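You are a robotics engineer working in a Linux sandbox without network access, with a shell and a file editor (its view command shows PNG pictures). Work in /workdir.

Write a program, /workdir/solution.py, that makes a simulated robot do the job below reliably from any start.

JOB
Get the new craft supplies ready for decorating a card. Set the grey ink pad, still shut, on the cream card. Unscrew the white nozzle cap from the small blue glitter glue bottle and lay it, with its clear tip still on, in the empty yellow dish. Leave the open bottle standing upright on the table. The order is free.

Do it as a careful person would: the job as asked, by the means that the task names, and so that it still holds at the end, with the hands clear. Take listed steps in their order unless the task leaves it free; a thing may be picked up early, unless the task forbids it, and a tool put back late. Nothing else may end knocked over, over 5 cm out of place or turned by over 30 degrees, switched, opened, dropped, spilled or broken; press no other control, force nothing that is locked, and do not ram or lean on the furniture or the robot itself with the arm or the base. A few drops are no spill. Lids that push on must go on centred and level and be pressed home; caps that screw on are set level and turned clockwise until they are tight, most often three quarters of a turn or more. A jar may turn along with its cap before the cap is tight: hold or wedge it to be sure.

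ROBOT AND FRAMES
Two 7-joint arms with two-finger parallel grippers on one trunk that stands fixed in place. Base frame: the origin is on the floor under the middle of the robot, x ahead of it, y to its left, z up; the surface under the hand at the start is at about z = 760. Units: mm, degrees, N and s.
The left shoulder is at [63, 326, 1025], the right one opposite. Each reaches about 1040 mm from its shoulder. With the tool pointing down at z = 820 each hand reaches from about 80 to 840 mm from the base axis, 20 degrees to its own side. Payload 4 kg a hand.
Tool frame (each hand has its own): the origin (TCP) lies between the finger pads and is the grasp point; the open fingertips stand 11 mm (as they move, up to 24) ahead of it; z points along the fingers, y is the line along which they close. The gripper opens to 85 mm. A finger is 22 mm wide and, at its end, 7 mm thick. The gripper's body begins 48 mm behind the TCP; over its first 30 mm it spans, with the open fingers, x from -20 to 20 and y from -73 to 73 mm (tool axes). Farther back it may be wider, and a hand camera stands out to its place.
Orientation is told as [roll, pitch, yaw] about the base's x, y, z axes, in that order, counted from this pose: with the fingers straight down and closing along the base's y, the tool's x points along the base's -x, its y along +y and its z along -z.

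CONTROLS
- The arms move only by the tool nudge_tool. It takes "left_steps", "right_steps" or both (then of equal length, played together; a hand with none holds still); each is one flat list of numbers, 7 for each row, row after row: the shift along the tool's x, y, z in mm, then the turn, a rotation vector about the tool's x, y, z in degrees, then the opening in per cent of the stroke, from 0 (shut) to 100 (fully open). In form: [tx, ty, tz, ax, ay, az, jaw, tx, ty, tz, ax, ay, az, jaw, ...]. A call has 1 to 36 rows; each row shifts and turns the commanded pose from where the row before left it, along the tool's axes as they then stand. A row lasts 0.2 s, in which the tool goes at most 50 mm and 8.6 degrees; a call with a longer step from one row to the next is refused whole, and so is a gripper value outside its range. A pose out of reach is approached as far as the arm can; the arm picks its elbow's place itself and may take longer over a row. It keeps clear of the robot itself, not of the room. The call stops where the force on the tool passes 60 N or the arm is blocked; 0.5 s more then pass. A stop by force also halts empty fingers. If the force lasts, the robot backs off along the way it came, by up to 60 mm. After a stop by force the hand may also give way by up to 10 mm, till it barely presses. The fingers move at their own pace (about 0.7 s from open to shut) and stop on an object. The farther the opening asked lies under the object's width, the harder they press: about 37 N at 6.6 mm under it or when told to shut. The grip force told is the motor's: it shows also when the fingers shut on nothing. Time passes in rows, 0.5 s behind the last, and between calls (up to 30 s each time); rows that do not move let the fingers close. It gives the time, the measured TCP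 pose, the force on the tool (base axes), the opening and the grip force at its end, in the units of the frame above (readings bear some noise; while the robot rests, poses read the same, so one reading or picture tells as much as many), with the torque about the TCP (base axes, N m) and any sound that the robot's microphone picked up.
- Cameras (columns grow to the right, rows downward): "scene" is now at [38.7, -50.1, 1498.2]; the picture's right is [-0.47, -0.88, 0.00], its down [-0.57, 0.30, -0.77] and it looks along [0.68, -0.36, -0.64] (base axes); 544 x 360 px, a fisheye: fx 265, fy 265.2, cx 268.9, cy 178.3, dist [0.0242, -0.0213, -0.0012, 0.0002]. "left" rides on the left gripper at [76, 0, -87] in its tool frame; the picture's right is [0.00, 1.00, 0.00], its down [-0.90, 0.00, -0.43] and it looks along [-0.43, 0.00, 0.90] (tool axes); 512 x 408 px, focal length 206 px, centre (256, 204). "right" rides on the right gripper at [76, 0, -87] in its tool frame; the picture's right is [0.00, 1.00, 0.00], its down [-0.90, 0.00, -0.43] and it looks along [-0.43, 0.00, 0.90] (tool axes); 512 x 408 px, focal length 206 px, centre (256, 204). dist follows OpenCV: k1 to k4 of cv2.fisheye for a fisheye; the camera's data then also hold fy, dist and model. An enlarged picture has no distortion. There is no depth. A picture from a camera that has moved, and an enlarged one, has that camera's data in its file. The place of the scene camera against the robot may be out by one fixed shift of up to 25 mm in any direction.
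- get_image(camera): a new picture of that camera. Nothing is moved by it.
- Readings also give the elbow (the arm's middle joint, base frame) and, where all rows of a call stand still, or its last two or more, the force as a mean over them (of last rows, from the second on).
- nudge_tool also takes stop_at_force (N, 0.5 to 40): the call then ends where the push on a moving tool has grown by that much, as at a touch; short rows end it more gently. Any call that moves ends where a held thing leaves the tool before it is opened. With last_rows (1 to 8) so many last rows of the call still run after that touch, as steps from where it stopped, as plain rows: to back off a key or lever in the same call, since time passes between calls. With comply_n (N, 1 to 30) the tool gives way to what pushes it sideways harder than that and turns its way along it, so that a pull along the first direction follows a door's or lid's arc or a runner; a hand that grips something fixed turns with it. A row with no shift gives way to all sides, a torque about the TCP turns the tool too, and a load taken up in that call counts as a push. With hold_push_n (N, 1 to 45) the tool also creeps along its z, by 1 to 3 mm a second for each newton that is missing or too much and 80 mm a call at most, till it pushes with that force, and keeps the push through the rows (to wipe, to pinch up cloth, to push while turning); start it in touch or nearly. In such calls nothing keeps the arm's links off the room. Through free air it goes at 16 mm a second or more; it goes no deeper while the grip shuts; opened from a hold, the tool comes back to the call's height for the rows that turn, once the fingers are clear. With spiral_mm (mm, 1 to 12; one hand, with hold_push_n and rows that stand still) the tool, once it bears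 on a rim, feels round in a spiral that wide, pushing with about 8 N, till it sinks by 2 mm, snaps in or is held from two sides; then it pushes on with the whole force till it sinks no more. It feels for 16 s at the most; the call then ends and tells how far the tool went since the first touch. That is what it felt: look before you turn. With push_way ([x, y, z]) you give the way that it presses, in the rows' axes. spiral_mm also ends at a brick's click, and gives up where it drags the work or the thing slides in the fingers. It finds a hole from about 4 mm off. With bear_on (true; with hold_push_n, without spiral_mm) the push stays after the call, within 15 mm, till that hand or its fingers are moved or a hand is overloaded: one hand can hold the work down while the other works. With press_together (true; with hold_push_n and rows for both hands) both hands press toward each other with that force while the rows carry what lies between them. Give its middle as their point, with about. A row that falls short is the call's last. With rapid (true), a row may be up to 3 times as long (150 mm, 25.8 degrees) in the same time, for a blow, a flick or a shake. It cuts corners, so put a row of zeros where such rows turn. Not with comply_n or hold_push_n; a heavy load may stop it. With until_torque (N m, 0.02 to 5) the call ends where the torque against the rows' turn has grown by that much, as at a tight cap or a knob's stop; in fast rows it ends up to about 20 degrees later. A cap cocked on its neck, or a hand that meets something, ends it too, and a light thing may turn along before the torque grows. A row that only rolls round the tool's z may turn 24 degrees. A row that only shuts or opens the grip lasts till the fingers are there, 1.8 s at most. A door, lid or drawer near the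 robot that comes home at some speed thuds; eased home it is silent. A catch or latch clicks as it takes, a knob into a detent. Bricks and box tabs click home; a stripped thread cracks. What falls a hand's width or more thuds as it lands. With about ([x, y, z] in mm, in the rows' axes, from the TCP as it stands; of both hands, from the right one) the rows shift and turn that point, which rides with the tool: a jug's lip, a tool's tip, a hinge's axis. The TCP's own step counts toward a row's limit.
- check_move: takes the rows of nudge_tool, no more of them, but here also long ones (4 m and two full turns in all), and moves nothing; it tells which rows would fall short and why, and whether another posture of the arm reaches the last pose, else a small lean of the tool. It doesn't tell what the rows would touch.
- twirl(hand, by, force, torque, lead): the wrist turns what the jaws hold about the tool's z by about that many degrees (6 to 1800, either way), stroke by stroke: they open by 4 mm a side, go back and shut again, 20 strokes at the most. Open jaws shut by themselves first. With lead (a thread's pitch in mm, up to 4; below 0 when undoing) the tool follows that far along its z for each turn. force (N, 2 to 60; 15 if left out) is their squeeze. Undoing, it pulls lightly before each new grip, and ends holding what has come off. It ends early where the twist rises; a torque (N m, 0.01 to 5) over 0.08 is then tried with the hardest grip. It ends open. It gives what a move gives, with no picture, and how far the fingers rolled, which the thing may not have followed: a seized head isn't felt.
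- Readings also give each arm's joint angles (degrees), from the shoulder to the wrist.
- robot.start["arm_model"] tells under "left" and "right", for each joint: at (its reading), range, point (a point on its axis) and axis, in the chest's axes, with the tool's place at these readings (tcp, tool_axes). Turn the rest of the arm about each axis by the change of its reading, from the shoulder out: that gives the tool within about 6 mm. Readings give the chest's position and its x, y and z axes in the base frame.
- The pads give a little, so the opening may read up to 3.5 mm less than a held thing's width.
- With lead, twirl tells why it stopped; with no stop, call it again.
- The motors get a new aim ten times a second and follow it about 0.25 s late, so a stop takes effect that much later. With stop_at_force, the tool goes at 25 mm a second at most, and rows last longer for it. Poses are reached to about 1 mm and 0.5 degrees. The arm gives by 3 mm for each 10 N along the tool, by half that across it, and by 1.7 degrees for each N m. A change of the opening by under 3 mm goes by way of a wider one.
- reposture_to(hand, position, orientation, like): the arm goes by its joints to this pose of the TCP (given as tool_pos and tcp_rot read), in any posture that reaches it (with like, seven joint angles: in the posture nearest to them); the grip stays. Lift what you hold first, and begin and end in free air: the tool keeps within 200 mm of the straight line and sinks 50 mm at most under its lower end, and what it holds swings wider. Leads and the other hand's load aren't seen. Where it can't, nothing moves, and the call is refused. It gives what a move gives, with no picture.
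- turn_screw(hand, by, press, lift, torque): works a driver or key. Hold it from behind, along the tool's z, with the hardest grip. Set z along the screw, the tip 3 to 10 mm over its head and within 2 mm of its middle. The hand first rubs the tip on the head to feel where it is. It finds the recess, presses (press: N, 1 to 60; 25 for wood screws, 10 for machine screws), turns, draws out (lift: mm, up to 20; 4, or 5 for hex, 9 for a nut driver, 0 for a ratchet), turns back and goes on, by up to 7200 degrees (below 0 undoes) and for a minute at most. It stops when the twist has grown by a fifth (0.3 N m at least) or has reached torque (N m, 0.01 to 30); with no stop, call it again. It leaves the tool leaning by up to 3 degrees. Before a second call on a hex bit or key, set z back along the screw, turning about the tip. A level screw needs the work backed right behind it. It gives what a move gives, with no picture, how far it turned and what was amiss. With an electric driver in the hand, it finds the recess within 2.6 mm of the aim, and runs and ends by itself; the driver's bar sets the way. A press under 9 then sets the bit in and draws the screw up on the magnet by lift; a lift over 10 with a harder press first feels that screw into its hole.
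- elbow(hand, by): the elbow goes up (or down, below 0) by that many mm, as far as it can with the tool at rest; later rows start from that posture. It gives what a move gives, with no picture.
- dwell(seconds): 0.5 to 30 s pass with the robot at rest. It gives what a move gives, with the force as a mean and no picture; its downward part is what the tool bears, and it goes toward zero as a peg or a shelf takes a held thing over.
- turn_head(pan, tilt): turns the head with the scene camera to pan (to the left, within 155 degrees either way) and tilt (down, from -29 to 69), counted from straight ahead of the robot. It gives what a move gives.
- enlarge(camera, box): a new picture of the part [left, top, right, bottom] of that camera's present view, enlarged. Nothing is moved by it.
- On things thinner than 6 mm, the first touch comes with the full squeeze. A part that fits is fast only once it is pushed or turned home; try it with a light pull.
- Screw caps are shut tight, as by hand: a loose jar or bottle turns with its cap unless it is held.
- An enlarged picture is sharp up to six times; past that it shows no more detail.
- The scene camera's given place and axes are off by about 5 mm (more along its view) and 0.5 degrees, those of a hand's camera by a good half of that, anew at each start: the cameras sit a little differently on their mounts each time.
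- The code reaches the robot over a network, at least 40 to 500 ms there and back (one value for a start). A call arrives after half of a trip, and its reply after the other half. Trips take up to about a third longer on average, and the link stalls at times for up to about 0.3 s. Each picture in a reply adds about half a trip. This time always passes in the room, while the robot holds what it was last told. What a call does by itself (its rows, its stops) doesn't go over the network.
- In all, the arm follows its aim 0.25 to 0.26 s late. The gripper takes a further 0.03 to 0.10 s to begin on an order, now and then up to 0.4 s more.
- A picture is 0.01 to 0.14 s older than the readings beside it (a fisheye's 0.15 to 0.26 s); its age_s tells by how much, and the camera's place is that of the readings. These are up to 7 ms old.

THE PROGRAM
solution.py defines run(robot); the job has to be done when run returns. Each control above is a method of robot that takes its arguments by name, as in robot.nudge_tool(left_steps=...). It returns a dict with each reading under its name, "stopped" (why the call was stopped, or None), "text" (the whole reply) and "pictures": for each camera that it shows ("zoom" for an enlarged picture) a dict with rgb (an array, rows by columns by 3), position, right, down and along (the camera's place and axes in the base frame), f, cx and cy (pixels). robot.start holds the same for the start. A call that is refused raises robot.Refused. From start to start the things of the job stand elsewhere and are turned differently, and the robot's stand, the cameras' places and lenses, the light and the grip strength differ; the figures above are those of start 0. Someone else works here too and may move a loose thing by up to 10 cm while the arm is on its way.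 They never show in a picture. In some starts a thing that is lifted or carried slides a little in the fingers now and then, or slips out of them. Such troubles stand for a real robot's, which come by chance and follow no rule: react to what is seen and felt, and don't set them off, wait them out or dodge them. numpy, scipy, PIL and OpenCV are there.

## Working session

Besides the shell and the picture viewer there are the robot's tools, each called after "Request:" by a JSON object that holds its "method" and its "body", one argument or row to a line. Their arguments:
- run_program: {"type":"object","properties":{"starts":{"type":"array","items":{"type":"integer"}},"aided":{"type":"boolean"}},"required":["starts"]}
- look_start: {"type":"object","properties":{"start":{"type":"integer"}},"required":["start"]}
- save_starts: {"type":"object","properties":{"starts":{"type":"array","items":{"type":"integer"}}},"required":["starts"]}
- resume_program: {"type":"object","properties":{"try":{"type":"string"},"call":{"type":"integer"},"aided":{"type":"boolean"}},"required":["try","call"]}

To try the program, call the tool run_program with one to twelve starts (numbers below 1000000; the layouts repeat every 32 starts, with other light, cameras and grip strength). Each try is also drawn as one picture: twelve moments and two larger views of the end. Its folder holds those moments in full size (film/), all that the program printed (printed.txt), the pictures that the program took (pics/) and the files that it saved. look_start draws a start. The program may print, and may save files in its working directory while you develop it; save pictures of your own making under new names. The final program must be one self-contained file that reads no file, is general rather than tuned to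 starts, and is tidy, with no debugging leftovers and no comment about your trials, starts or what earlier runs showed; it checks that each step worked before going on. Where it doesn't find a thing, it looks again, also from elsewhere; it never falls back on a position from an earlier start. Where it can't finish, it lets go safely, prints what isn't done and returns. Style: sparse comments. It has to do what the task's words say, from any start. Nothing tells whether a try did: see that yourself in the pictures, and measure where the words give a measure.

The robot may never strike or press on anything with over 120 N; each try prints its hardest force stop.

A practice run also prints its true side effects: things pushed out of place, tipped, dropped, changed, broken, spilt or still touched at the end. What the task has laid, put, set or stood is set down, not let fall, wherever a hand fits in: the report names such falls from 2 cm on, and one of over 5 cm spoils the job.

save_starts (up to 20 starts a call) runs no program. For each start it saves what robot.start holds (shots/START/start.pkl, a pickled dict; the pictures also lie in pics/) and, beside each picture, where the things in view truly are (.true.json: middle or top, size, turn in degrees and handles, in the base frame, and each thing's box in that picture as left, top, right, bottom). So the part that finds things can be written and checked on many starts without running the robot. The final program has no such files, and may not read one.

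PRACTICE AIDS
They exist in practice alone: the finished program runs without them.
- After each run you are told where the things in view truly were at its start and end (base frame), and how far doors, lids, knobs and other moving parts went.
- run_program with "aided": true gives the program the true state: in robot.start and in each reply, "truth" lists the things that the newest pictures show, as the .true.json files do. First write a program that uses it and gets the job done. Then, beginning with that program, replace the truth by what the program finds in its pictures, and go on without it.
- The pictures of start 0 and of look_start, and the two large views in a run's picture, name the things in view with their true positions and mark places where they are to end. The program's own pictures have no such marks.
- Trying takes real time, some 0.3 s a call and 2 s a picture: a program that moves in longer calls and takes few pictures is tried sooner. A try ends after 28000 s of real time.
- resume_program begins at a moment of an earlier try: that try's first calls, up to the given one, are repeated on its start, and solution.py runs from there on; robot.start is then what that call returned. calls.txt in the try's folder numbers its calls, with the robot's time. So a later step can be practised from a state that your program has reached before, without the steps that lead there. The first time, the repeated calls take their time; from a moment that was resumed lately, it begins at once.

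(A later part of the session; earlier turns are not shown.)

View /workdir/tmp/a.png

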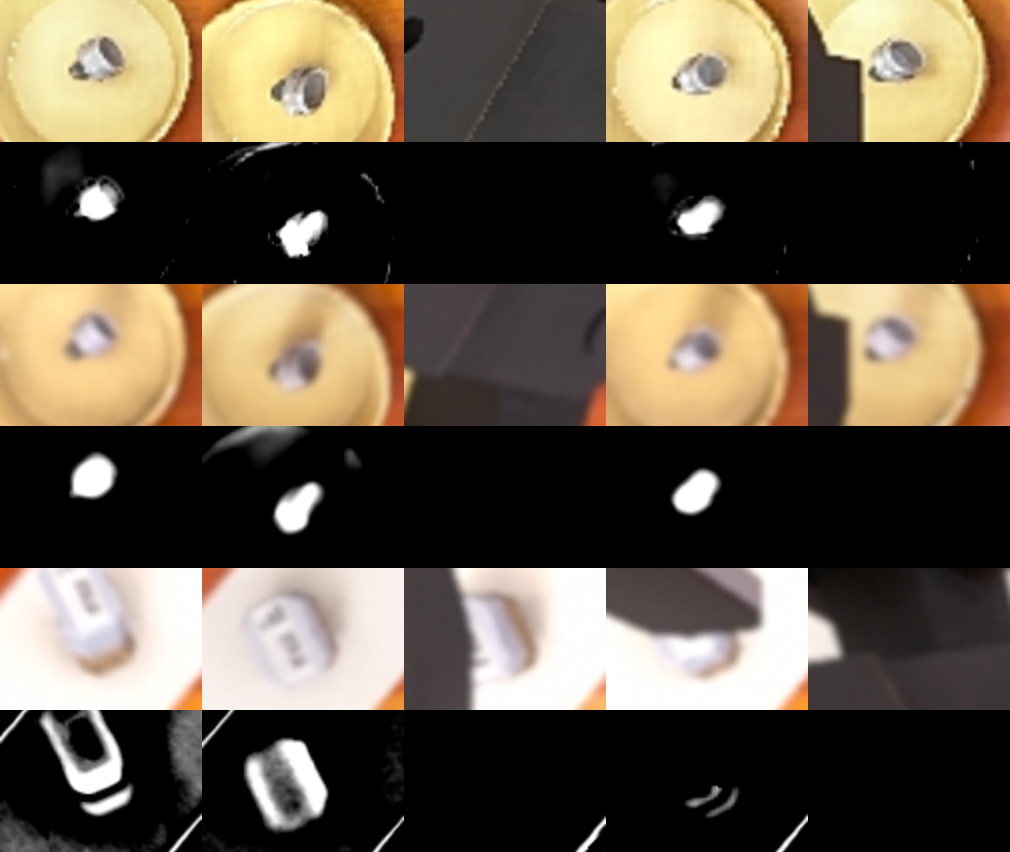

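```bash
cd /workdir && wc -l src/*.py && cat build.sh && cat src/a_head.py
```

```text
  296 src/a_head.py
  159 src/b_find.py
  124 src/c_hand.py
  242 src/d_scene.py
  368 src/e_job.py
 1189 total
#!/bin/sh
cd /workdir && cat src/[a-e]_*.py "$@" > solution.py && python -c "import ast;ast.parse(open('solution.py').read())" && wc -l solution.py
"""Set the grey ink pad on the cream card, and lay the glue bottle's cap in the yellow dish.

The left hand looks, carries and unscrews; the right hand holds the bottle from the side.
Units are mm, degrees and N, in the base frame.
"""
from collections import Counter, namedtuple
from contextlib import suppress
from functools import lru_cache, partial
from itertools import product

import cv2
import numpy as np
from scipy.spatial.transform import Rotation

TABLE = 760.0
AREA_MIDDLE, AREA_HALF = np.array([580.0, 80.0]), 420.0

CARD_SIZE = (98.0, 130.0)
PAD_SIZE, PAD_HEIGHT = (42.0, 30.0), 23.0
DISH_RADIUS, DISH_HEIGHT, DISH_FLOOR = 51.0, 20.0, 4.0
BOTTLE_WIDTH, BOTTLE_HEIGHT = 24.0, 73.0
CAP_WIDTH, CAP_SEAT, THREAD_PITCH = 18.6, 47.0, 3.0
# Outlines of round things: (height, radius).
BODY = [(0, 11.3), (3, 11.8), (41, 11.8), (44, 10.8), (47, 8.0)]
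NECK = [(47, 7.2), (55, 7.2)]
CAP = [(0, 9.3), (11, 9.3), (13, 7.8)]
TIP = [(14, 5.2), (24, 3.6), (26, 2.0)]

# Tints below and above which a card is pink and a pad is green.
PINK, GREEN = -0.017, 0.06

CARRY_HEIGHT, SIDESTEP = 30.0, 60.0
# How far under a thing's width the fingers are asked to close.
GENTLE, FIRM = 3.0, 12.0
# The hand's heading and the two leans between which it swings to right a tipped thing.
SWING_HEADING, SWING_LEANS = -25, (-25, 60)

STROKE = 85.0
SHOULDERS = {"left": (63, 326, 1025), "right": (63, -326, 1025)}
TIP_SEEN = 8.0
CAMERA_MOUNT = {"position": (76.3, 0, -86.7), "right": (0, 1, 0), "down": (-0.9027, 0, -0.4303),
                "along": (-0.4303, 0, 0.9027)}
WRIST_BACK, WRIST_REACH = 310.0, 714.0
DOWN = np.diag([-1.0, 1.0, -1.0])
# Wrist, side block, camera and camera module as (x, y, z) ranges in the tool frame.
WRIST_BOXES = [((-37, 37), (-37, 37), (-200, -100)), ((-46, 46), (-46, 46), (-350, -200)),
               ((-53, -29), (-15, 15), (-118, -82)), ((63, 99), (-15, 15), (-114, -82)),
               ((35, 82), (-46, 46), (-165, -138))]

Thing = namedtuple("Thing", "xy yaw score tint shape", defaults=(0.0, None))
# One way of resting on the table: the points of the hull, and the ways to take hold of it.
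Shape = namedtuple("Shape", "points grips")
# The hand's heading against the thing's yaw, the width between the fingers, the lean to lift and to set down with.
Grip = namedtuple("Grip", "turn width lean last_lean")


# ---------------------------------------------------------------- geometry

def unit(angle):
    return np.array([np.cos(np.radians(angle)), np.sin(np.radians(angle))])


def bearing(vector):
    return np.degrees(np.arctan2(vector[1], vector[0]))


def wrap(angle):
    return (angle + 180) % 360 - 180


def spin(angle):
    return np.array([unit(angle), unit(angle + 90)]).T


def distance(a, b):
    return float(np.linalg.norm(np.subtract(a, b)))


def make_pose(xyz, heading=0.0, lean=0.0):
    """x, y, z, heading, lean: the fingers lean toward the heading, with the camera on the far side."""
    return np.array([*xyz, heading, lean], float)


def tool_axes(pose):
    return Rotation.from_euler("ZYZ", [pose[3], -pose[4], 180], degrees=True).as_matrix() @ DOWN


def shifted(pose, xy=(0, 0), up=0.0, back=0.0):
    return pose + [*(np.append(xy, up) - back * tool_axes(pose)[:, 2]), 0, 0]


def in_reach(side, pose):
    return distance(shifted(pose, back=WRIST_BACK)[:3], SHOULDERS[side]) < WRIST_REACH


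def raised(side, pose, z):
    """The pose lifted to z, and drawn in toward the shoulder as far as the reach demands."""
    pose = shifted(pose, up=max(z - pose[2], 0))
    while not in_reach(side, pose):
        pose = shifted(pose, 5 * unit(bearing(SHOULDERS[side] - shifted(pose, back=WRIST_BACK)[:3])))
    return pose


def fingertip(width):
    """How far the fingertips stand ahead of the TCP."""
    return 24 - 13 * (max(width, 0) / STROKE) ** 2.2


def finger_boxes(width):
    """Fingers, knuckles and palm as (x, y, z) ranges in the tool frame."""
    half, tip = width / 2, fingertip(width)
    boxes = [((-17, 17), (-40, 40), (-85, -48))]
    for side in (-1, 1):
        boxes.append(((-11, 11), (side * half, side * (half + 12)), (tip - 40, tip)))
        boxes.append(((-15, 15), (side * half, side * max(half + 35, 58)), (-80, tip - 40)))
    return boxes


def corners(box):
    return np.array(list(product(*box)), float)


@lru_cache(maxsize=None)
def underside(width, heading, lean):
    """The lowest points of a hand, from its TCP, in base axes."""
    points = np.vstack([corners([np.linspace(a, b, int(abs(b - a) / 7) + 2) for a, b in box])
                        for box in finger_boxes(width) + WRIST_BOXES])
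    points = points @ tool_axes(make_pose((0, 0, 0), heading, lean)).T
    points = points[points[:, 2].argsort()]
    return points[np.unique(np.rint(points[:, :2] / 5), axis=0, return_index=True)[1]]


def grasp_pose(xy, width, heading, lean, base=TABLE):
    """A grasp on a low thing, with the fingertips just clear of what it stands on."""
    slant = np.sin(np.radians(lean))
    tips = make_pose((*xy + 9 * slant * unit(heading), base + 2.5 + 11 * abs(slant)), heading, lean)
    return shifted(tips, back=fingertip(width))


def hold_pose(xy, heading, away=0.0):
    """The grasp on the bottle from the side, or a place on the slope that leads down to it."""
    pose = shifted(make_pose((*xy, TABLE + 22), heading, 70), back=14)
    return shifted(pose, -away * unit(heading), up=away)


def cap_pose(xy, heading, up=0.0):
    return make_pose((*xy, TABLE + CAP_SEAT + 1.5 + fingertip(CAP_WIDTH) + up), heading)


def resting(points, angles, grips):
    points = Rotation.from_euler("xyz", angles, degrees=True).apply(points)
    return Shape(points - (0, 0, points[:, 2].min()), grips)


def plain_grips(turns, width):
    return [Grip(turn, width, lean, lean) for turn in turns for lean in (0, 12, 22, 32, 42)]


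def placed(shape, xy, yaw, base=TABLE):
    return np.column_stack([shape.points[:, :2] @ spin(yaw).T + xy, shape.points[:, 2] + base])


PAD_HULL = [(i * x, j * y, k * PAD_HEIGHT / 2) for x, y in ((21, 9), (15, 15), (5, 15))
            for i, j, k in product((-1, 1), repeat=3)]
PAD_UPRIGHT = resting(PAD_HULL, (0, 0, 0), plain_grips((90, 270), PAD_SIZE[0]) + plain_grips((0, 180), PAD_SIZE[1]))
PAD_TIPPED = [resting(PAD_HULL, angles, plain_grips((90, 270), width) + [Grip(t, width, *SWING_LEANS) for t in (90, 270)])
              for angles, width in (((180, 0, 0), PAD_SIZE[0]), ((90, 0, 0), PAD_SIZE[0]), ((0, 90, 90), PAD_SIZE[1]))]
CAP_HULL = [(*r * unit(angle), h - 10) for h, r in CAP + TIP[1:] for angle in range(0, 360, 30)]
CAP_STANDING = resting(CAP_HULL, (0, 0, 0), plain_grips(range(0, 360, 30), CAP_WIDTH))
CAP_LYING = resting(CAP_HULL, (0, 113, 0), plain_grips((0, 180), CAP_WIDTH)
                    + [Grip(0, CAP_WIDTH, *SWING_LEANS), Grip(180, CAP_WIDTH, *SWING_LEANS[::-1])])


# ---------------------------------------------------------------- pictures

class View:
    """A pinhole picture with its camera."""

    def __init__(self, picture, shift=0.0):
        self.rgb = picture["rgb"].astype(np.float32)
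        self.eye = np.array(picture["position"], float) + shift
        self.axes = np.array([picture[k] for k in ("right", "down", "along")], float)
        self.f = picture["f"]
        self.centre = np.array([picture["cx"], picture["cy"]]) - 0.5
        self.seen = np.ones(self.rgb.shape[:2], np.uint8)

    def pixels(self, points):
        local = (points - self.eye) @ self.axes.T
        return self.centre + self.f * local[..., :2] / np.maximum(local[..., 2:], 1)

    def on_plane(self, pixel, z):
        ray = (pixel - self.centre) / self.f @ self.axes[:2] + self.axes[2]
        return self.eye[:2] + ray[..., :2] * (z - self.eye[2]) / np.minimum(ray[..., 2:], -1e-3)

    def hide(self, points):
        cv2.fillConvexPoly(self.seen, cv2.convexHull(self.pixels(points).astype(np.int32)), 0)

    def grid_pixels(self, grid, z):
        return self.pixels(np.dstack([grid, np.full(grid.shape[:2], z)])).astype(np.float32)

    def top(self, image, grid, z):
        """The image as it falls on the level plane at z, sampled on the grid."""
        return cv2.remap(image, self.grid_pixels(grid, z), None, cv2.INTER_LINEAR)


def square(middle, half, step, yaw=0.0):
    ticks = np.arange(-int(half / step), int(half / step) + 1) * step
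    return np.dstack(np.meshgrid(ticks, ticks)) @ spin(yaw).T + middle


def correlate(image, kernel):
    return cv2.filter2D(np.float32(image), -1, np.float32(kernel), borderType=cv2.BORDER_CONSTANT)


def disc(radius):
    return cv2.getStructuringElement(cv2.MORPH_ELLIPSE, (2 * int(radius) + 1,) * 2)


def grow(mask, radius):
    return cv2.dilate(np.uint8(mask), disc(radius)) > 0


def peaks(score, spacing, count):
    score, found = score.copy(), []
    for _ in range(count):
        row, col = np.unravel_index(score.argmax(), score.shape)
        found.append((row, col))
        cv2.circle(score, (int(col), int(row)), int(spacing), -1e9, -1)
    return found


def is_pale(rgb):
    r, g, b = np.moveaxis(rgb, -1, 0)
    return (b > 0.79 * g) & (b > 0.66 * r) & (g > 0.72 * r) & (rgb.min(-1) > 90)


def is_yellow(rgb):
    r, g, b = np.moveaxis(rgb, -1, 0)
    return (g > 0.7 * r) & (g < 1.08 * r) & (b > 0.4 * g) & (b < 0.79 * g) & (r > 90)


def is_wood(rgb):
    r, g, b = np.moveaxis(rgb, -1, 0)
    hue = (g < 0.8 * r) & (b < 0.32 * r) & (b < g)
    return hue & (r > 0.5 * np.median(r[hue])) if hue.any() else hue


def is_dark(rgb):
    return rgb.max(-1) < 150


def blueness(rgb):
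    return rgb[..., 2] / (rgb[..., 0] + 1)


def paleness(rgb):
    return 0.4 * np.clip(blueness(rgb), 0, 1) + 1.2 * np.clip(rgb[..., 1] / (rgb[..., 0] + 1) - 0.6, 0, 0.4)


def greenness(rgb):
    r, g, b = np.moveaxis(rgb, -1, 0)
    return (g - (r + b) / 2) / np.maximum(g, 1)


def is_finger(rgb):
    return (rgb[..., 0] - rgb[..., 2] < 0.3 * rgb[..., 0] + 22) & (rgb[..., 0] < 210)


def camera_shift(mounted):
    """How far a hand's camera sits off its given place, from where the open fingertips show.

    The view and the result are in the tool frame.
    """
    scale, margin = 4, 64
    fingers = cv2.resize(np.float32(is_finger(mounted.rgb)), None, fx=scale, fy=scale)

    def outline(side, length):
        mask = np.zeros(fingers.shape, np.uint8)
        box = ((-11, 11), (side * 42.5, side * 50), (TIP_SEEN - length, TIP_SEEN))
        pixels = (mounted.pixels(corners(box)) + 0.5) * scale
        return cv2.fillConvexPoly(mask, cv2.convexHull(pixels.astype(np.int32)), 1) > 0

    tips, rays = np.array([[11, -44, TIP_SEEN], [11, 44, TIP_SEEN]]), []
    for side, tip in zip((-1, 1), tips):
        inside = outline(side, 8)
        around = grow(inside, 4 * scale) & ~outline(side, 30)
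        x, y, w, h = cv2.boundingRect(np.uint8(inside | around))
        kernel = (1.0 * inside - around)[y:y + h, x:x + w] / inside.sum()
        window = fingers[y - margin:y + h + margin, x - margin:x + w + margin]
        _, match, _, where = cv2.minMaxLoc(cv2.matchTemplate(window, np.float32(kernel), cv2.TM_CCORR))
        if match < 0.7:
            return None
        pixel = mounted.pixels(tip) + (np.array(where) - margin) / scale
        rays.append(np.append((pixel - mounted.centre) / mounted.f, 1))
    depth = distance(*tips) / distance(*rays)
    return tips.mean(0) - depth * np.mean(rays, 0) @ mounted.axes - mounted.eye
```

```bash
cd /workdir && cat src/b_find.py src/c_hand.py
```

```text
# ---------------------------------------------------------------- finding things

def fit_outlines(view, colour, cover, inside, z, yaws, middle, half, least):
    """Places where a flat outline is filled with a colour, as far as it is neither hidden nor covered."""
    step = 2.0
    grid = square(middle, half, step)
    rgb, seen = view.top(view.rgb, grid, z), view.top(view.seen, grid, z) > 0
    hit = colour(rgb) & seen
    seen &= hit | ~cover(rgb)
    evidence = 2.0 * hit - seen
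    shapes = [inside(square(0, 100, step, -yaw)) for yaw in yaws]
    rims = [grow(shape, 12 / step) & ~shape for shape in shapes]
    scores = np.array([(correlate(evidence, shape) - correlate(hit, rim)) / shape.sum()
                       for shape, rim in zip(shapes, rims)])
    found = []
    for at in peaks(scores.max(0), 80 / step, 4):
        best = scores[:, at[0], at[1]].argmax()
        local = (grid - grid[at]) @ spin(yaws[best])
        shown, core = (inside(local) & seen).sum() / shapes[best].sum(), inside(local, 8) & seen
        if shown > 0.3 and core.any() and scores[best][at] > least * shown:
            colours = cv2.blur(rgb, (3, 3))[core]
            tint = np.percentile(greenness(colours[colours[:, 0] >= 0.96 * np.median(colours[:, 0])]), 20)
            found.append(Thing(grid[at], yaws[best], scores[best][at], tint))
    return found


def in_card(points, margin=0.0):
    return (np.abs(points) < np.divide(CARD_SIZE, 2) - margin).all(-1)


def in_dish(points, margin=0.0):
    return np.linalg.norm(points, axis=-1) < DISH_RADIUS - margin


def find_cards(view, middle=AREA_MIDDLE, half=AREA_HALF):
    return fit_outlines(view, is_pale, is_yellow, in_card, TABLE + 1, range(0, 180, 6), middle, half, 0.72)


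def find_dishes(view, middle=AREA_MIDDLE, half=AREA_HALF):
    return fit_outlines(view, is_yellow, is_pale, in_dish, TABLE + DISH_HEIGHT, [0], middle, half, 0.6)


@lru_cache(maxsize=None)
def pad_lid(step, yaw):
    """Brightness of the ink pad's lid (a label with a title, a line of text and three bars), and its extent."""
    x, y = np.moveaxis(square(0, 24, 0.25), -1, 0)
    lid = np.full(x.shape, 0.7, np.float32)
    for x0, x1, y0, y1, shade in ((-19, 19, -7.6, 7.6, 1.0), (-14.3, 3, -1, 6, 0.4), (-17, 5.5, -5.3, -3.2, 0.8),
                                  (8.3, 17.3, 2.8, 6, 0.35), (8.3, 14.7, -1.6, 1.6, 0.35), (8.3, 12, -6, -2.8, 0.35)):
        lid[(x > x0) & (x < x1) & (y > y0) & (y < y1)] = shade
    local = square(0, 23, step, -yaw)
    lid = cv2.remap(cv2.GaussianBlur(lid, None, 3.2 * step), np.float32(local + 24) * 4, None, cv2.INTER_LINEAR)
    inside = (np.abs(local) < (19.2, 11.2)).all(-1)
    lid = (lid - lid[inside].mean()) * inside
    return lid / np.linalg.norm(lid), inside


def match_lids(view, middle, half, step, yaws, count=1):
    z = TABLE + PAD_HEIGHT
    grid = square(middle, half + 23, step)
    rgb = view.top(cv2.GaussianBlur(view.rgb, None, max(0.3, 0.5 * step * view.f / (view.eye[2] - z))), grid, z)
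    r, g, b = np.moveaxis(rgb, -1, 0)
    dull = (b > 0.55 * r) & (b > 0.65 * g) & (r > 0.65 * g) & (view.top(view.seen, grid, z) > 0)
    white, scores = rgb.min(-1) - 128, []
    for yaw in yaws:
        lid, inside = pad_lid(step, round(yaw) % 360)
        spread = correlate(white ** 2, inside) - correlate(white, inside) ** 2 / inside.sum()
        scores.append(correlate(white, lid) / np.sqrt(np.maximum(spread, 25 * inside.sum())))
    scores = np.array(scores) * (correlate(dull, disc(13 / step)) > 0.85 * disc(13 / step).sum())
    scores *= (np.abs(grid - middle) <= half).all(-1)
    return [Thing(grid[at], yaws[scores[:, at[0], at[1]].argmax()], scores[:, at[0], at[1]].max())
            for at in peaks(scores.max(0), 25 / step, count)]


def fit_pad(view, near):
    pad, = match_lids(view, near, 14, 1.0, range(0, 360, 10))
    pad, = match_lids(view, pad.xy, 3, 0.5, pad.yaw + np.arange(-7, 8))
    local = square(0, 13, 1.0)
    rgb = view.top(view.rgb, local @ spin(pad.yaw).T + pad.xy, TABLE + PAD_HEIGHT)
    return pad._replace(tint=greenness(np.median(rgb[np.abs(local[..., 1]) >= 10], 0)), shape=PAD_UPRIGHT)


def find_pads(view):
    spots = match_lids(view, AREA_MIDDLE, AREA_HALF, 2.0, range(0, 360, 15), count=6)
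    return [pad for pad in (fit_pad(view, spot.xy) for spot in spots if spot.score > 0.4) if pad.score > 0.56]


def silhouette(view, xy, outline, base, local, z):
    """Where a round thing standing at xy, with its foot at base, falls on the plane at z."""
    heights, radii = np.array(outline).T
    mask = np.zeros(local.shape[:2], bool)
    for h in np.linspace(heights[0], heights[-1], int(heights[-1] - heights[0]) // 2 + 2):
        scale = (view.eye[2] - z) / (view.eye[2] - base - h)
        offset = (xy - view.eye[:2]) * (scale - 1)
        mask |= ((local - offset) ** 2).sum(-1) < (np.interp(h, heights, radii) * scale) ** 2
    return mask


def fit_bottle(view, near, step=1.0, half=16):
    z = TABLE + CAP_SEAT
    local = square(0, 60, step)
    grid = square(near, 60 + half, step)
    rgb, seen = view.top(view.rgb, grid, z), view.top(view.seen, grid, z) > 0
    r, g, b = np.moveaxis(rgb, -1, 0)
    blue = np.clip(((b + 3) / (g + 6) - 1.05) * 4, 0, 1) * (b > 0.55 * r) * seen
    white = np.clip((rgb.min(-1) / (rgb.max(-1) + 1) - 0.4) * 5, 0, 1) * np.clip((g - 50) / 30, 0, 1) * seen
    body, neck = (silhouette(view, near, part, TABLE, local, z) for part in ([(22, 11.8)] + BODY[2:], NECK))
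    whole = silhouette(view, near, BODY, TABLE, local, z)
    cap, tip = (silhouette(view, near, part, z, local, z) for part in (CAP, TIP))

    def mean(image, mask):
        return cv2.matchTemplate(np.float32(image), np.float32(mask / max(mask.sum(), 1)), cv2.TM_CCORR)

    fits = []
    for capped in (True, False):
        top = cap | tip if capped else neck
        around = grow(body | top, 4 / step) & ~(whole | top)
        if capped:
            score = (mean(blue - white, body & ~top) + mean(white - blue, cap & ~tip)) / 2 - mean(blue, around) - 0.3 * mean(white, around)
        else:
            score = mean(blue - white, body | neck) - mean(blue, around) - mean(white, cap & ~tip)
        _, best, _, where = cv2.minMaxLoc(score)
        fits.append(Thing(near + (np.array(where) - (len(score) - 1) / 2) * step, 0, best))
    return fits


def bottle_spots(view, count=6):
    r, g, b = np.moveaxis(cv2.GaussianBlur(view.rgb, None, 1.0), -1, 0)
    navy = (b > 1.5 * g + 4) & (b > 1.05 * r) & (view.seen > 0)
    _, _, stats, middles = cv2.connectedComponentsWithStats(np.uint8(grow(navy, 2)))
    spots = []
    for area, pixel in zip(stats[1:, 4], middles[1:]):
        xy = view.on_plane(pixel, TABLE + 36)
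        size = area * ((np.append(xy, TABLE + 36) - view.eye) @ view.axes[2] / view.f) ** 2
        if 60 < size < 3000 and np.abs(xy - AREA_MIDDLE).max() < AREA_HALF:
            spots.append((size, xy))
    return [xy for _, xy in sorted(spots, key=lambda s: -s[0])[:count]]


def fit_shapes(views, marks, near, shapes, yaws):
    """The shape and place whose silhouettes best match what the views mark on the table."""
    reach, half = 70, 14
    tops = [marks(view, square(near, reach + half, 1.0)) for view in views]
    best = Thing(near, 0, -np.inf)
    for shape, yaw in product(shapes, yaws):
        score = 0
        for view, top in zip(views, tops):
            outline = view.on_plane(view.pixels(placed(shape, near, yaw)), TABLE) - near + reach
            inside = np.zeros((2 * reach + 1,) * 2, np.uint8)
            cv2.fillConvexPoly(inside, cv2.convexHull(np.int32(np.rint(outline))), 1)
            rim = grow(inside, 4) & (inside == 0)
            kernel = inside / max(inside.sum(), 1) - rim / max(rim.sum(), 1)
            score += cv2.matchTemplate(top, np.float32(kernel), cv2.TM_CCORR) / len(views)
        _, match, _, where = cv2.minMaxLoc(score)
        if match > best.score:
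            best = Thing(near + where - half, yaw, match, shape=shape)
    return best


# ---------------------------------------------------------------- hands

class Setback(Exception):
    """A step did not go as expected; the job goes on from a new look at the table."""


class Rig:
    """The robot and its latest readings."""

    def __init__(self, robot):
        self.robot, self.readings = robot, robot.start

    def call(self, control, **arguments):
        try:
            reply = getattr(self.robot, control)(**arguments)
        except self.robot.Refused as why:
            raise Setback(f"{control} was refused: {why}") from why
        if "left_tool_pos" in reply:
            self.readings = reply
        return reply


class Hand:
    def __init__(self, rig, side):
        self.rig, self.side = rig, side
        self.opening = STROKE
        self.shifts = []
        self.calibrate(rig.readings["pictures"][side])

    def read(self, name):
        return np.array(self.rig.readings[f"{self.side}_{name}"], float)

    @property
    def xyz(self):
        return self.read("tool_pos")

    @property
    def axes(self):
        return Rotation.from_euler("xyz", self.read("tcp_rot"), degrees=True).as_matrix() @ DOWN

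    @property
    def width(self):
        return float(self.read("width"))

    @property
    def percent(self):
        return 100 * self.opening / STROKE

    @property
    def pose(self):
        axes = self.axes
        heading = wrap(bearing(axes[:2, 1]) + 90)
        return make_pose(self.xyz, heading, np.degrees(np.arctan2(axes[:2, 2] @ unit(heading), -axes[2, 2])))

    def holds(self, width):
        return abs(self.width - width) < 4 and self.width > self.opening + 1.2 and self.read("grasp_force") > 2

    def row(self, up=0.0, turn=0.0):
        """A step back along the fingers and a turn about them, anticlockwise as seen from the wrist."""
        return [0, 0, -up, 0, 0, -turn, self.percent]

    def rows(self, poses, pace):
        rows, last, xyz, axes = [], self.pose, self.xyz, self.axes
        for pose in poses:
            count = int(max(distance(pose[:3], last[:3]) / pace, distance(pose[3:], last[3:]) / 7)) + 1
            for step in np.linspace(last, pose, count + 1)[1:]:
                turned = tool_axes(step)
                turn = Rotation.from_matrix(axes.T @ turned).as_rotvec(degrees=True)
                rows.append([*axes.T @ (step[:3] - xyz), *turn, self.percent])
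                xyz, axes = step[:3], turned
            last = pose
        return rows

    def nudge(self, rows, **limits):
        """Plays the rows and tells why they were stopped, if they were."""
        for first in range(0, len(rows), 36):
            steps = {f"{self.side}_steps": np.ravel(rows[first:first + 36]).tolist()}
            stopped = self.rig.call("nudge_tool", **steps, **limits)["stopped"]
            if stopped:
                return stopped
        return None

    def feel(self, pose, force, pace=4):
        """Moves toward the pose and tells whether a touch ended the move."""
        return bool(self.nudge(self.rows([pose], pace), stop_at_force=force))

    def go(self, *poses, pace=40, **limits):
        stopped = self.nudge(self.rows(poses, pace), **limits)
        if stopped or distance(self.xyz, poses[-1][:3]) > 15:
            raise Setback(f"the {self.side} hand did not get there: {stopped or 'out of reach'}")

    def creep(self, pose):
        """A guarded move that ends precisely."""
        for _ in range(3):
            self.go(pose, pace=5, stop_at_force=7)
            if distance(self.xyz, pose[:3]) < 1:
                break

    def grip(self, opening):
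        self.opening = float(np.clip(opening, 0, STROKE))
        self.nudge([self.row()])

    def take_posture(self, pose, joints):
        orientation = Rotation.from_matrix(tool_axes(pose) @ DOWN).as_euler("xyz", degrees=True)
        self.rig.call("reposture_to", hand=self.side, position=pose[:3].tolist(),
                      orientation=orientation.tolist(), like=joints)
        if distance(self.xyz, pose[:3]) > 15:
            raise Setback(f"the {self.side} arm did not take its posture")

    def calibrate(self, picture):
        if self.width > STROKE - 1:
            shift = camera_shift(View({**picture, **CAMERA_MOUNT}))
            if shift is not None:
                self.shifts.append(shift)

    def look(self):
        picture = self.rig.call("get_image", camera=self.side)["pictures"][self.side]
        self.calibrate(picture)
        view = View(picture, self.axes @ np.median(self.shifts or [np.zeros(3)], 0))
        for box in finger_boxes(self.width):
            view.hide(self.xyz + corners(box) @ self.axes.T)
        return view
```

```bash
cd /workdir && cat src/d_scene.py
```

```text
# ---------------------------------------------------------------- the table as a whole

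MAP_STEP = 4.0
MAP = square(AREA_MIDDLE, AREA_HALF, MAP_STEP)


def merge(sightings, radius):
    """One thing for each group of sightings at one place, the best supported first."""
    groups = []
    for thing in sorted(sightings, key=lambda t: -t.score):
        group = next((g for g in groups if distance(g[0].xy, thing.xy) < radius), None)
        if group:
            group.append(thing)
        else:
            groups.append([thing])
    things = []
    for group in groups:
        good = [t.xy for t in group if t.score > 0.8 * group[0].score]
        things.append(group[0]._replace(xy=np.median(good, 0), score=sum(t.score for t in group),
                                        tint=min(t.tint for t in group)))
    return sorted(things, key=lambda t: -t.score)


def relative(points, thing):
    return (points - thing.xy) @ spin(thing.yaw)


def off_median(values):
    return values - np.median(values) if values.size else values


def lookup(image, points):
    cells = np.clip(np.rint((points[..., :2] - MAP[0, 0]) / MAP_STEP), 0, len(image) - 1).astype(int)
    return image[cells[..., 1], cells[..., 0]]


def carve(views, bare):
    """How high things may stand: what is left after carving away every sight of a bare surface."""
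    levels = (0, 12, 24, 38, 55, 75, 100)
    height, solid = np.zeros(MAP.shape[:2], np.float32), np.ones(MAP.shape[:2], np.uint8)
    for low, high in zip(levels, levels[1:]):
        for view, mask in zip(views, bare):
            solid &= view.top(np.uint8(mask), MAP, TABLE + low) == 0
        height[solid > 0] = high
    return height * cv2.medianBlur(np.uint8(height > 0), 3)


class Scene:
    """What a set of views shows of the job's things and of what stands round them."""

    def __init__(self):
        self.views = []
        self.tipped_pad = self.cap = None
        self.seen = {"card": [], "dish": [], "pad": [], "capped": [], "open": []}

    def add(self, view):
        self.views.append(view)
        self.seen["card"] += find_cards(view)
        self.seen["dish"] += find_dishes(view)
        self.seen["pad"] += find_pads(view)
        for xy in bottle_spots(view):
            for state, bottle in zip(("capped", "open"), fit_bottle(view, xy)):
                if bottle.score > 0.3:
                    self.seen[state].append(bottle)

    def identify(self):
        wood = [is_wood(view.rgb) & (view.seen > 0) for view in self.views]
        covered = cv2.blur(np.float32(carve(self.views, wood) > 0), (13, 13))
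        cards, dishes = ([t for t in merge(self.seen[name], 40) if t.score > 0.7 and lookup(covered, t.xy) > 0.8]
                         for name in ("card", "dish"))
        self.cards = sorted((card for card in cards if card.score > 0.3 * cards[0].score), key=lambda t: -t.tint)
        self.card = next((card for card in self.cards if card.tint > PINK), None)
        self.dish = dishes[0] if dishes else None
        self.pads = merge(self.seen["pad"], 20)
        self.pad = next((pad for pad in self.pads if pad.tint < GREEN), None)
        capped, opened = (next(iter(merge(self.seen[state], 20)), None) for state in ("capped", "open"))
        self.bottle = max(filter(None, (capped, opened)), key=lambda t: t.score, default=None)
        self.capped = bool(capped) and self.bottle is capped
        self.clutter = carve(self.views, [mask | self.known_surfaces(view) for view, mask in zip(self.views, wood)])
        shown = sum(view.top(np.float32(view.seen), MAP, TABLE) for view in self.views)
        self.marked = cv2.blur(sum(self.marks(view, MAP) for view in self.views) / np.maximum(shown, 1), (3, 3))

    def known_surfaces(self, view):
        pixels = np.dstack(np.meshgrid(*map(np.arange, view.seen.shape[::-1])))
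        mask = np.zeros(view.seen.shape, bool)
        for card in self.cards:
            mask |= in_card(relative(view.on_plane(pixels, TABLE), card), -8) & ~is_dark(view.rgb)
        if self.dish:
            for z in (0, DISH_HEIGHT):
                mask |= in_dish(relative(view.on_plane(pixels, TABLE + z), self.dish), -8)
        return mask & (view.seen > 0)

    def marks(self, view, grid):
        """From 0 to 1, how far each place differs in hue from the table, card or dish round it."""
        rgb, seen = view.top(view.rgb, grid, TABLE), view.top(view.seen, grid, TABLE) > 0
        pale, blue = paleness(rgb), blueness(rgb)
        table, marks = seen.copy(), np.zeros(seen.shape, np.float32)
        if self.dish:
            rim = view.on_plane(view.grid_pixels(grid, TABLE), TABLE + DISH_HEIGHT)
            area = table & in_dish(relative(rim, self.dish), -5)
            table &= ~area
            marks[area] = 6 * (off_median(blue[area]) - 0.12)
        for card in self.cards:
            area = table & in_card(relative(grid, card), -5)
            table &= ~area
            off = off_median(blue[area])
            marks[area] = np.maximum(25 * (off - 0.02), 8 * np.minimum(-off - 0.16, pale[area] - 0.25))
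        window = int(40 / distance(grid[0, 0], grid[0, 1])) * 2 + 1
        ground = cv2.medianBlur(np.uint8(255 * np.where(table, pale, np.median(pale))), window) / 255
        marks[table] = 8 * (pale - ground - 0.07)[table]
        return np.clip(marks, 0, 1)

    def novelties(self, before, near):
        """Places where something stands that was not there before, the likeliest first."""
        new = self.marked - cv2.dilate(before.marked, disc(1))
        rank = np.float32(new - np.linalg.norm(MAP - near, axis=-1) / 600)
        for thing in filter(None, self.pads + [self.bottle]):
            rank -= np.clip(1.5 - np.linalg.norm(MAP - thing.xy, axis=-1) / 26, 0, 1)
        rank[new < 0.35] = -9
        return [MAP[at] for at in peaks(rank, 40 / MAP_STEP, 4) if new[at] >= 0.35]

    def obstacles(self, without=None):
        """Heights of all but one thing, widened by a sloping margin."""
        height = self.clutter.copy()
        small = [(pad, np.divide(PAD_SIZE, 2), PAD_HEIGHT) for pad in self.pads]
        small += [(thing, thing.shape.points[:, :2].max(0), thing.shape.points[:, 2].max())
                  for thing in (self.tipped_pad, self.cap) if thing]
        if self.bottle:
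            small.append((self.bottle, BOTTLE_WIDTH / 2, BOTTLE_HEIGHT))
        for thing, half, _ in small:
            height[(np.abs(relative(MAP, thing)) < half + 10).all(-1)] = 0
        for thing, half, top in small:
            if thing is not without:
                height[(np.abs(relative(MAP, thing)) < half).all(-1)] = top
        if self.dish:
            local = relative(MAP, self.dish)
            height[in_dish(local) & ~in_dish(local, 14)] = DISH_HEIGHT
        wider = [cv2.dilate(height, disc(cells)) * share for cells, share in ((1, 1.0), (3, 0.7), (5, 0.35))]
        return np.max(wider, 0)

    def taken(self, obstacles):
        """Where the table is not bare."""
        return np.any([obstacles > 0] + [in_card(relative(MAP, card), -20) for card in self.cards], 0)

    def lies_in_dish(self, thing):
        return bool(thing and self.dish and in_dish(relative(thing.xy, self.dish), 16))

    def pad_on_card(self):
        return bool(self.pad and self.card and in_card(relative(self.pad.xy, self.card), 22)
                    and not self.lies_in_dish(self.pad))


def lowest_flight(obstacles, path, points):
    """The least height of the TCP at which the points pass over all obstacles along the path."""
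    heights = lookup(obstacles, np.reshape(path, (-1, 1, 2)) + points[:, :2])
    return TABLE + np.where(heights > 0, heights - points[:, 2], -np.inf).max()


def intrusion(obstacles, width, poses):
    """How deep a hand would dip into obstacles at these poses."""
    points = underside(round(width), *np.rint(poses[0][3:]))
    return max(0, *(lowest_flight(obstacles, pose[:2], points) + 2 - pose[2] for pose in poses))


def line(start, end):
    return np.linspace(start, end, int(distance(start[:2], end[:2]) / 10) + 2)


def plan_grasp(thing, obstacles, goal):
    def cost(grip):
        heading = wrap(thing.yaw + grip.turn)
        pick, place = (grasp_pose(xy, grip.width, heading, grip.lean) for xy in (thing.xy, goal))
        if abs(heading) > 110 or not (in_reach("left", shifted(pick, back=80)) and in_reach("left", pick)):
            return np.inf
        return (intrusion(obstacles, grip.width + 20, [shifted(pick, back=back) for back in (0, 20, 40, 80)])
                + 0.1 * abs(grip.lean - 8) + 0.03 * abs(heading + 25) - 0.1 * grip.width
                - 8 * (grip.lean != grip.last_lean) + 20 * (not in_reach("left", shifted(place, up=CARRY_HEIGHT))))

    best = min(thing.shape.grips, key=cost)
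    if cost(best) == np.inf:
        raise Setback("the thing to pick up is out of reach")
    return best


def plan_free_spot(obstacles, taken, near, width):
    """A bare spot near by, where the hand has room to swing."""
    def cost(spot):
        poses = [grasp_pose(spot + (10, -10), width, SWING_HEADING, lean) for lean in SWING_LEANS]
        return (sum(intrusion(obstacles, width + 20, [pose]) for pose in poses) + 0.02 * distance(spot, near)
                + 100 * (not in_reach("left", shifted(poses[0], back=80)) or spot[0] < 400))

    spots = [spot for spot in square(near, 300, 20).reshape(-1, 2) if not lookup(taken, square(spot, 24, 8)).any()]
    return min(spots, key=cost, default=near)


def plan_hold(scene, obstacles):
    """From which side to hold the bottle, and a bare spot for it that the left hand reaches."""
    here, options = scene.bottle.xy, []
    taken = grow(scene.taken(obstacles), 2)
    spots = [spot for spot in square(here, 220, 20).reshape(-1, 2) if in_reach("left", cap_pose(spot, 0, up=30))]
    spots = sorted((spot for spot in spots if not lookup(taken, spot) or distance(spot, here) < 1),
                   key=lambda spot: distance(spot, here))[:30]
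    for heading in range(-10, 81, 10):
        approach = intrusion(obstacles, 52, [hold_pose(here, heading, away) for away in (0, 15, 30, 60)])
        for spot in spots:
            if in_reach("right", hold_pose(here, heading)) and in_reach("right", hold_pose(spot, heading)):
                slide = intrusion(obstacles, 24, line(hold_pose(here, heading), hold_pose(spot, heading)))
                leave = intrusion(obstacles, 52, [hold_pose(spot, heading, away) for away in (0, 15, 30, 60)])
                moved = distance(spot, here)
                cost = approach + slide + leave + 0.04 * abs(heading - 25) + 0.04 * moved + (moved > 1)
                options.append((cost, heading, *spot))
    if not options:
        raise Setback("the bottle is out of reach")
    best = min(options)
    return best[1], np.array(best[2:])


def plan_route(obstacles, taken, start, goal, points):
    """A place to pass and a height that together keep a carried thing low and over the bare table."""
    options, taken = [], grow(taken, 3)
    for via in square((start[:2] + goal[:2]) / 2, 240, 40).reshape(-1, 2):
        path = np.vstack([line(start[:2], via), line(via, goal[:2])])
        z = max(lowest_flight(obstacles, path, points) + 8, goal[2])
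        if in_reach("left", np.array([*via, *goal[2:]])):
            options.append((z + 0.4 * len(path) + 0.6 * lookup(taken, path).sum(), z, *via))
    if not options or not in_reach("left", goal):
        raise Setback("the place is out of reach")
    best = min(options)
    return np.array(best[2:]), best[1]


def plan_spot_on_card(obstacles, card, pose_at, width):
    """Near the card's middle, where the pad and the opening fingers have room."""
    def cost(spot):
        pose = pose_at(spot)
        crowded = lookup(obstacles, square(spot, 24, 8)).max()
        return (intrusion(obstacles, width + 16, [pose]) + crowded + 0.1 * distance(spot, card.xy)
                + 100 * (not in_reach("left", shifted(pose, up=CARRY_HEIGHT))))

    return min(square(card.xy, 18, 6, card.yaw).reshape(-1, 2), key=cost)
```

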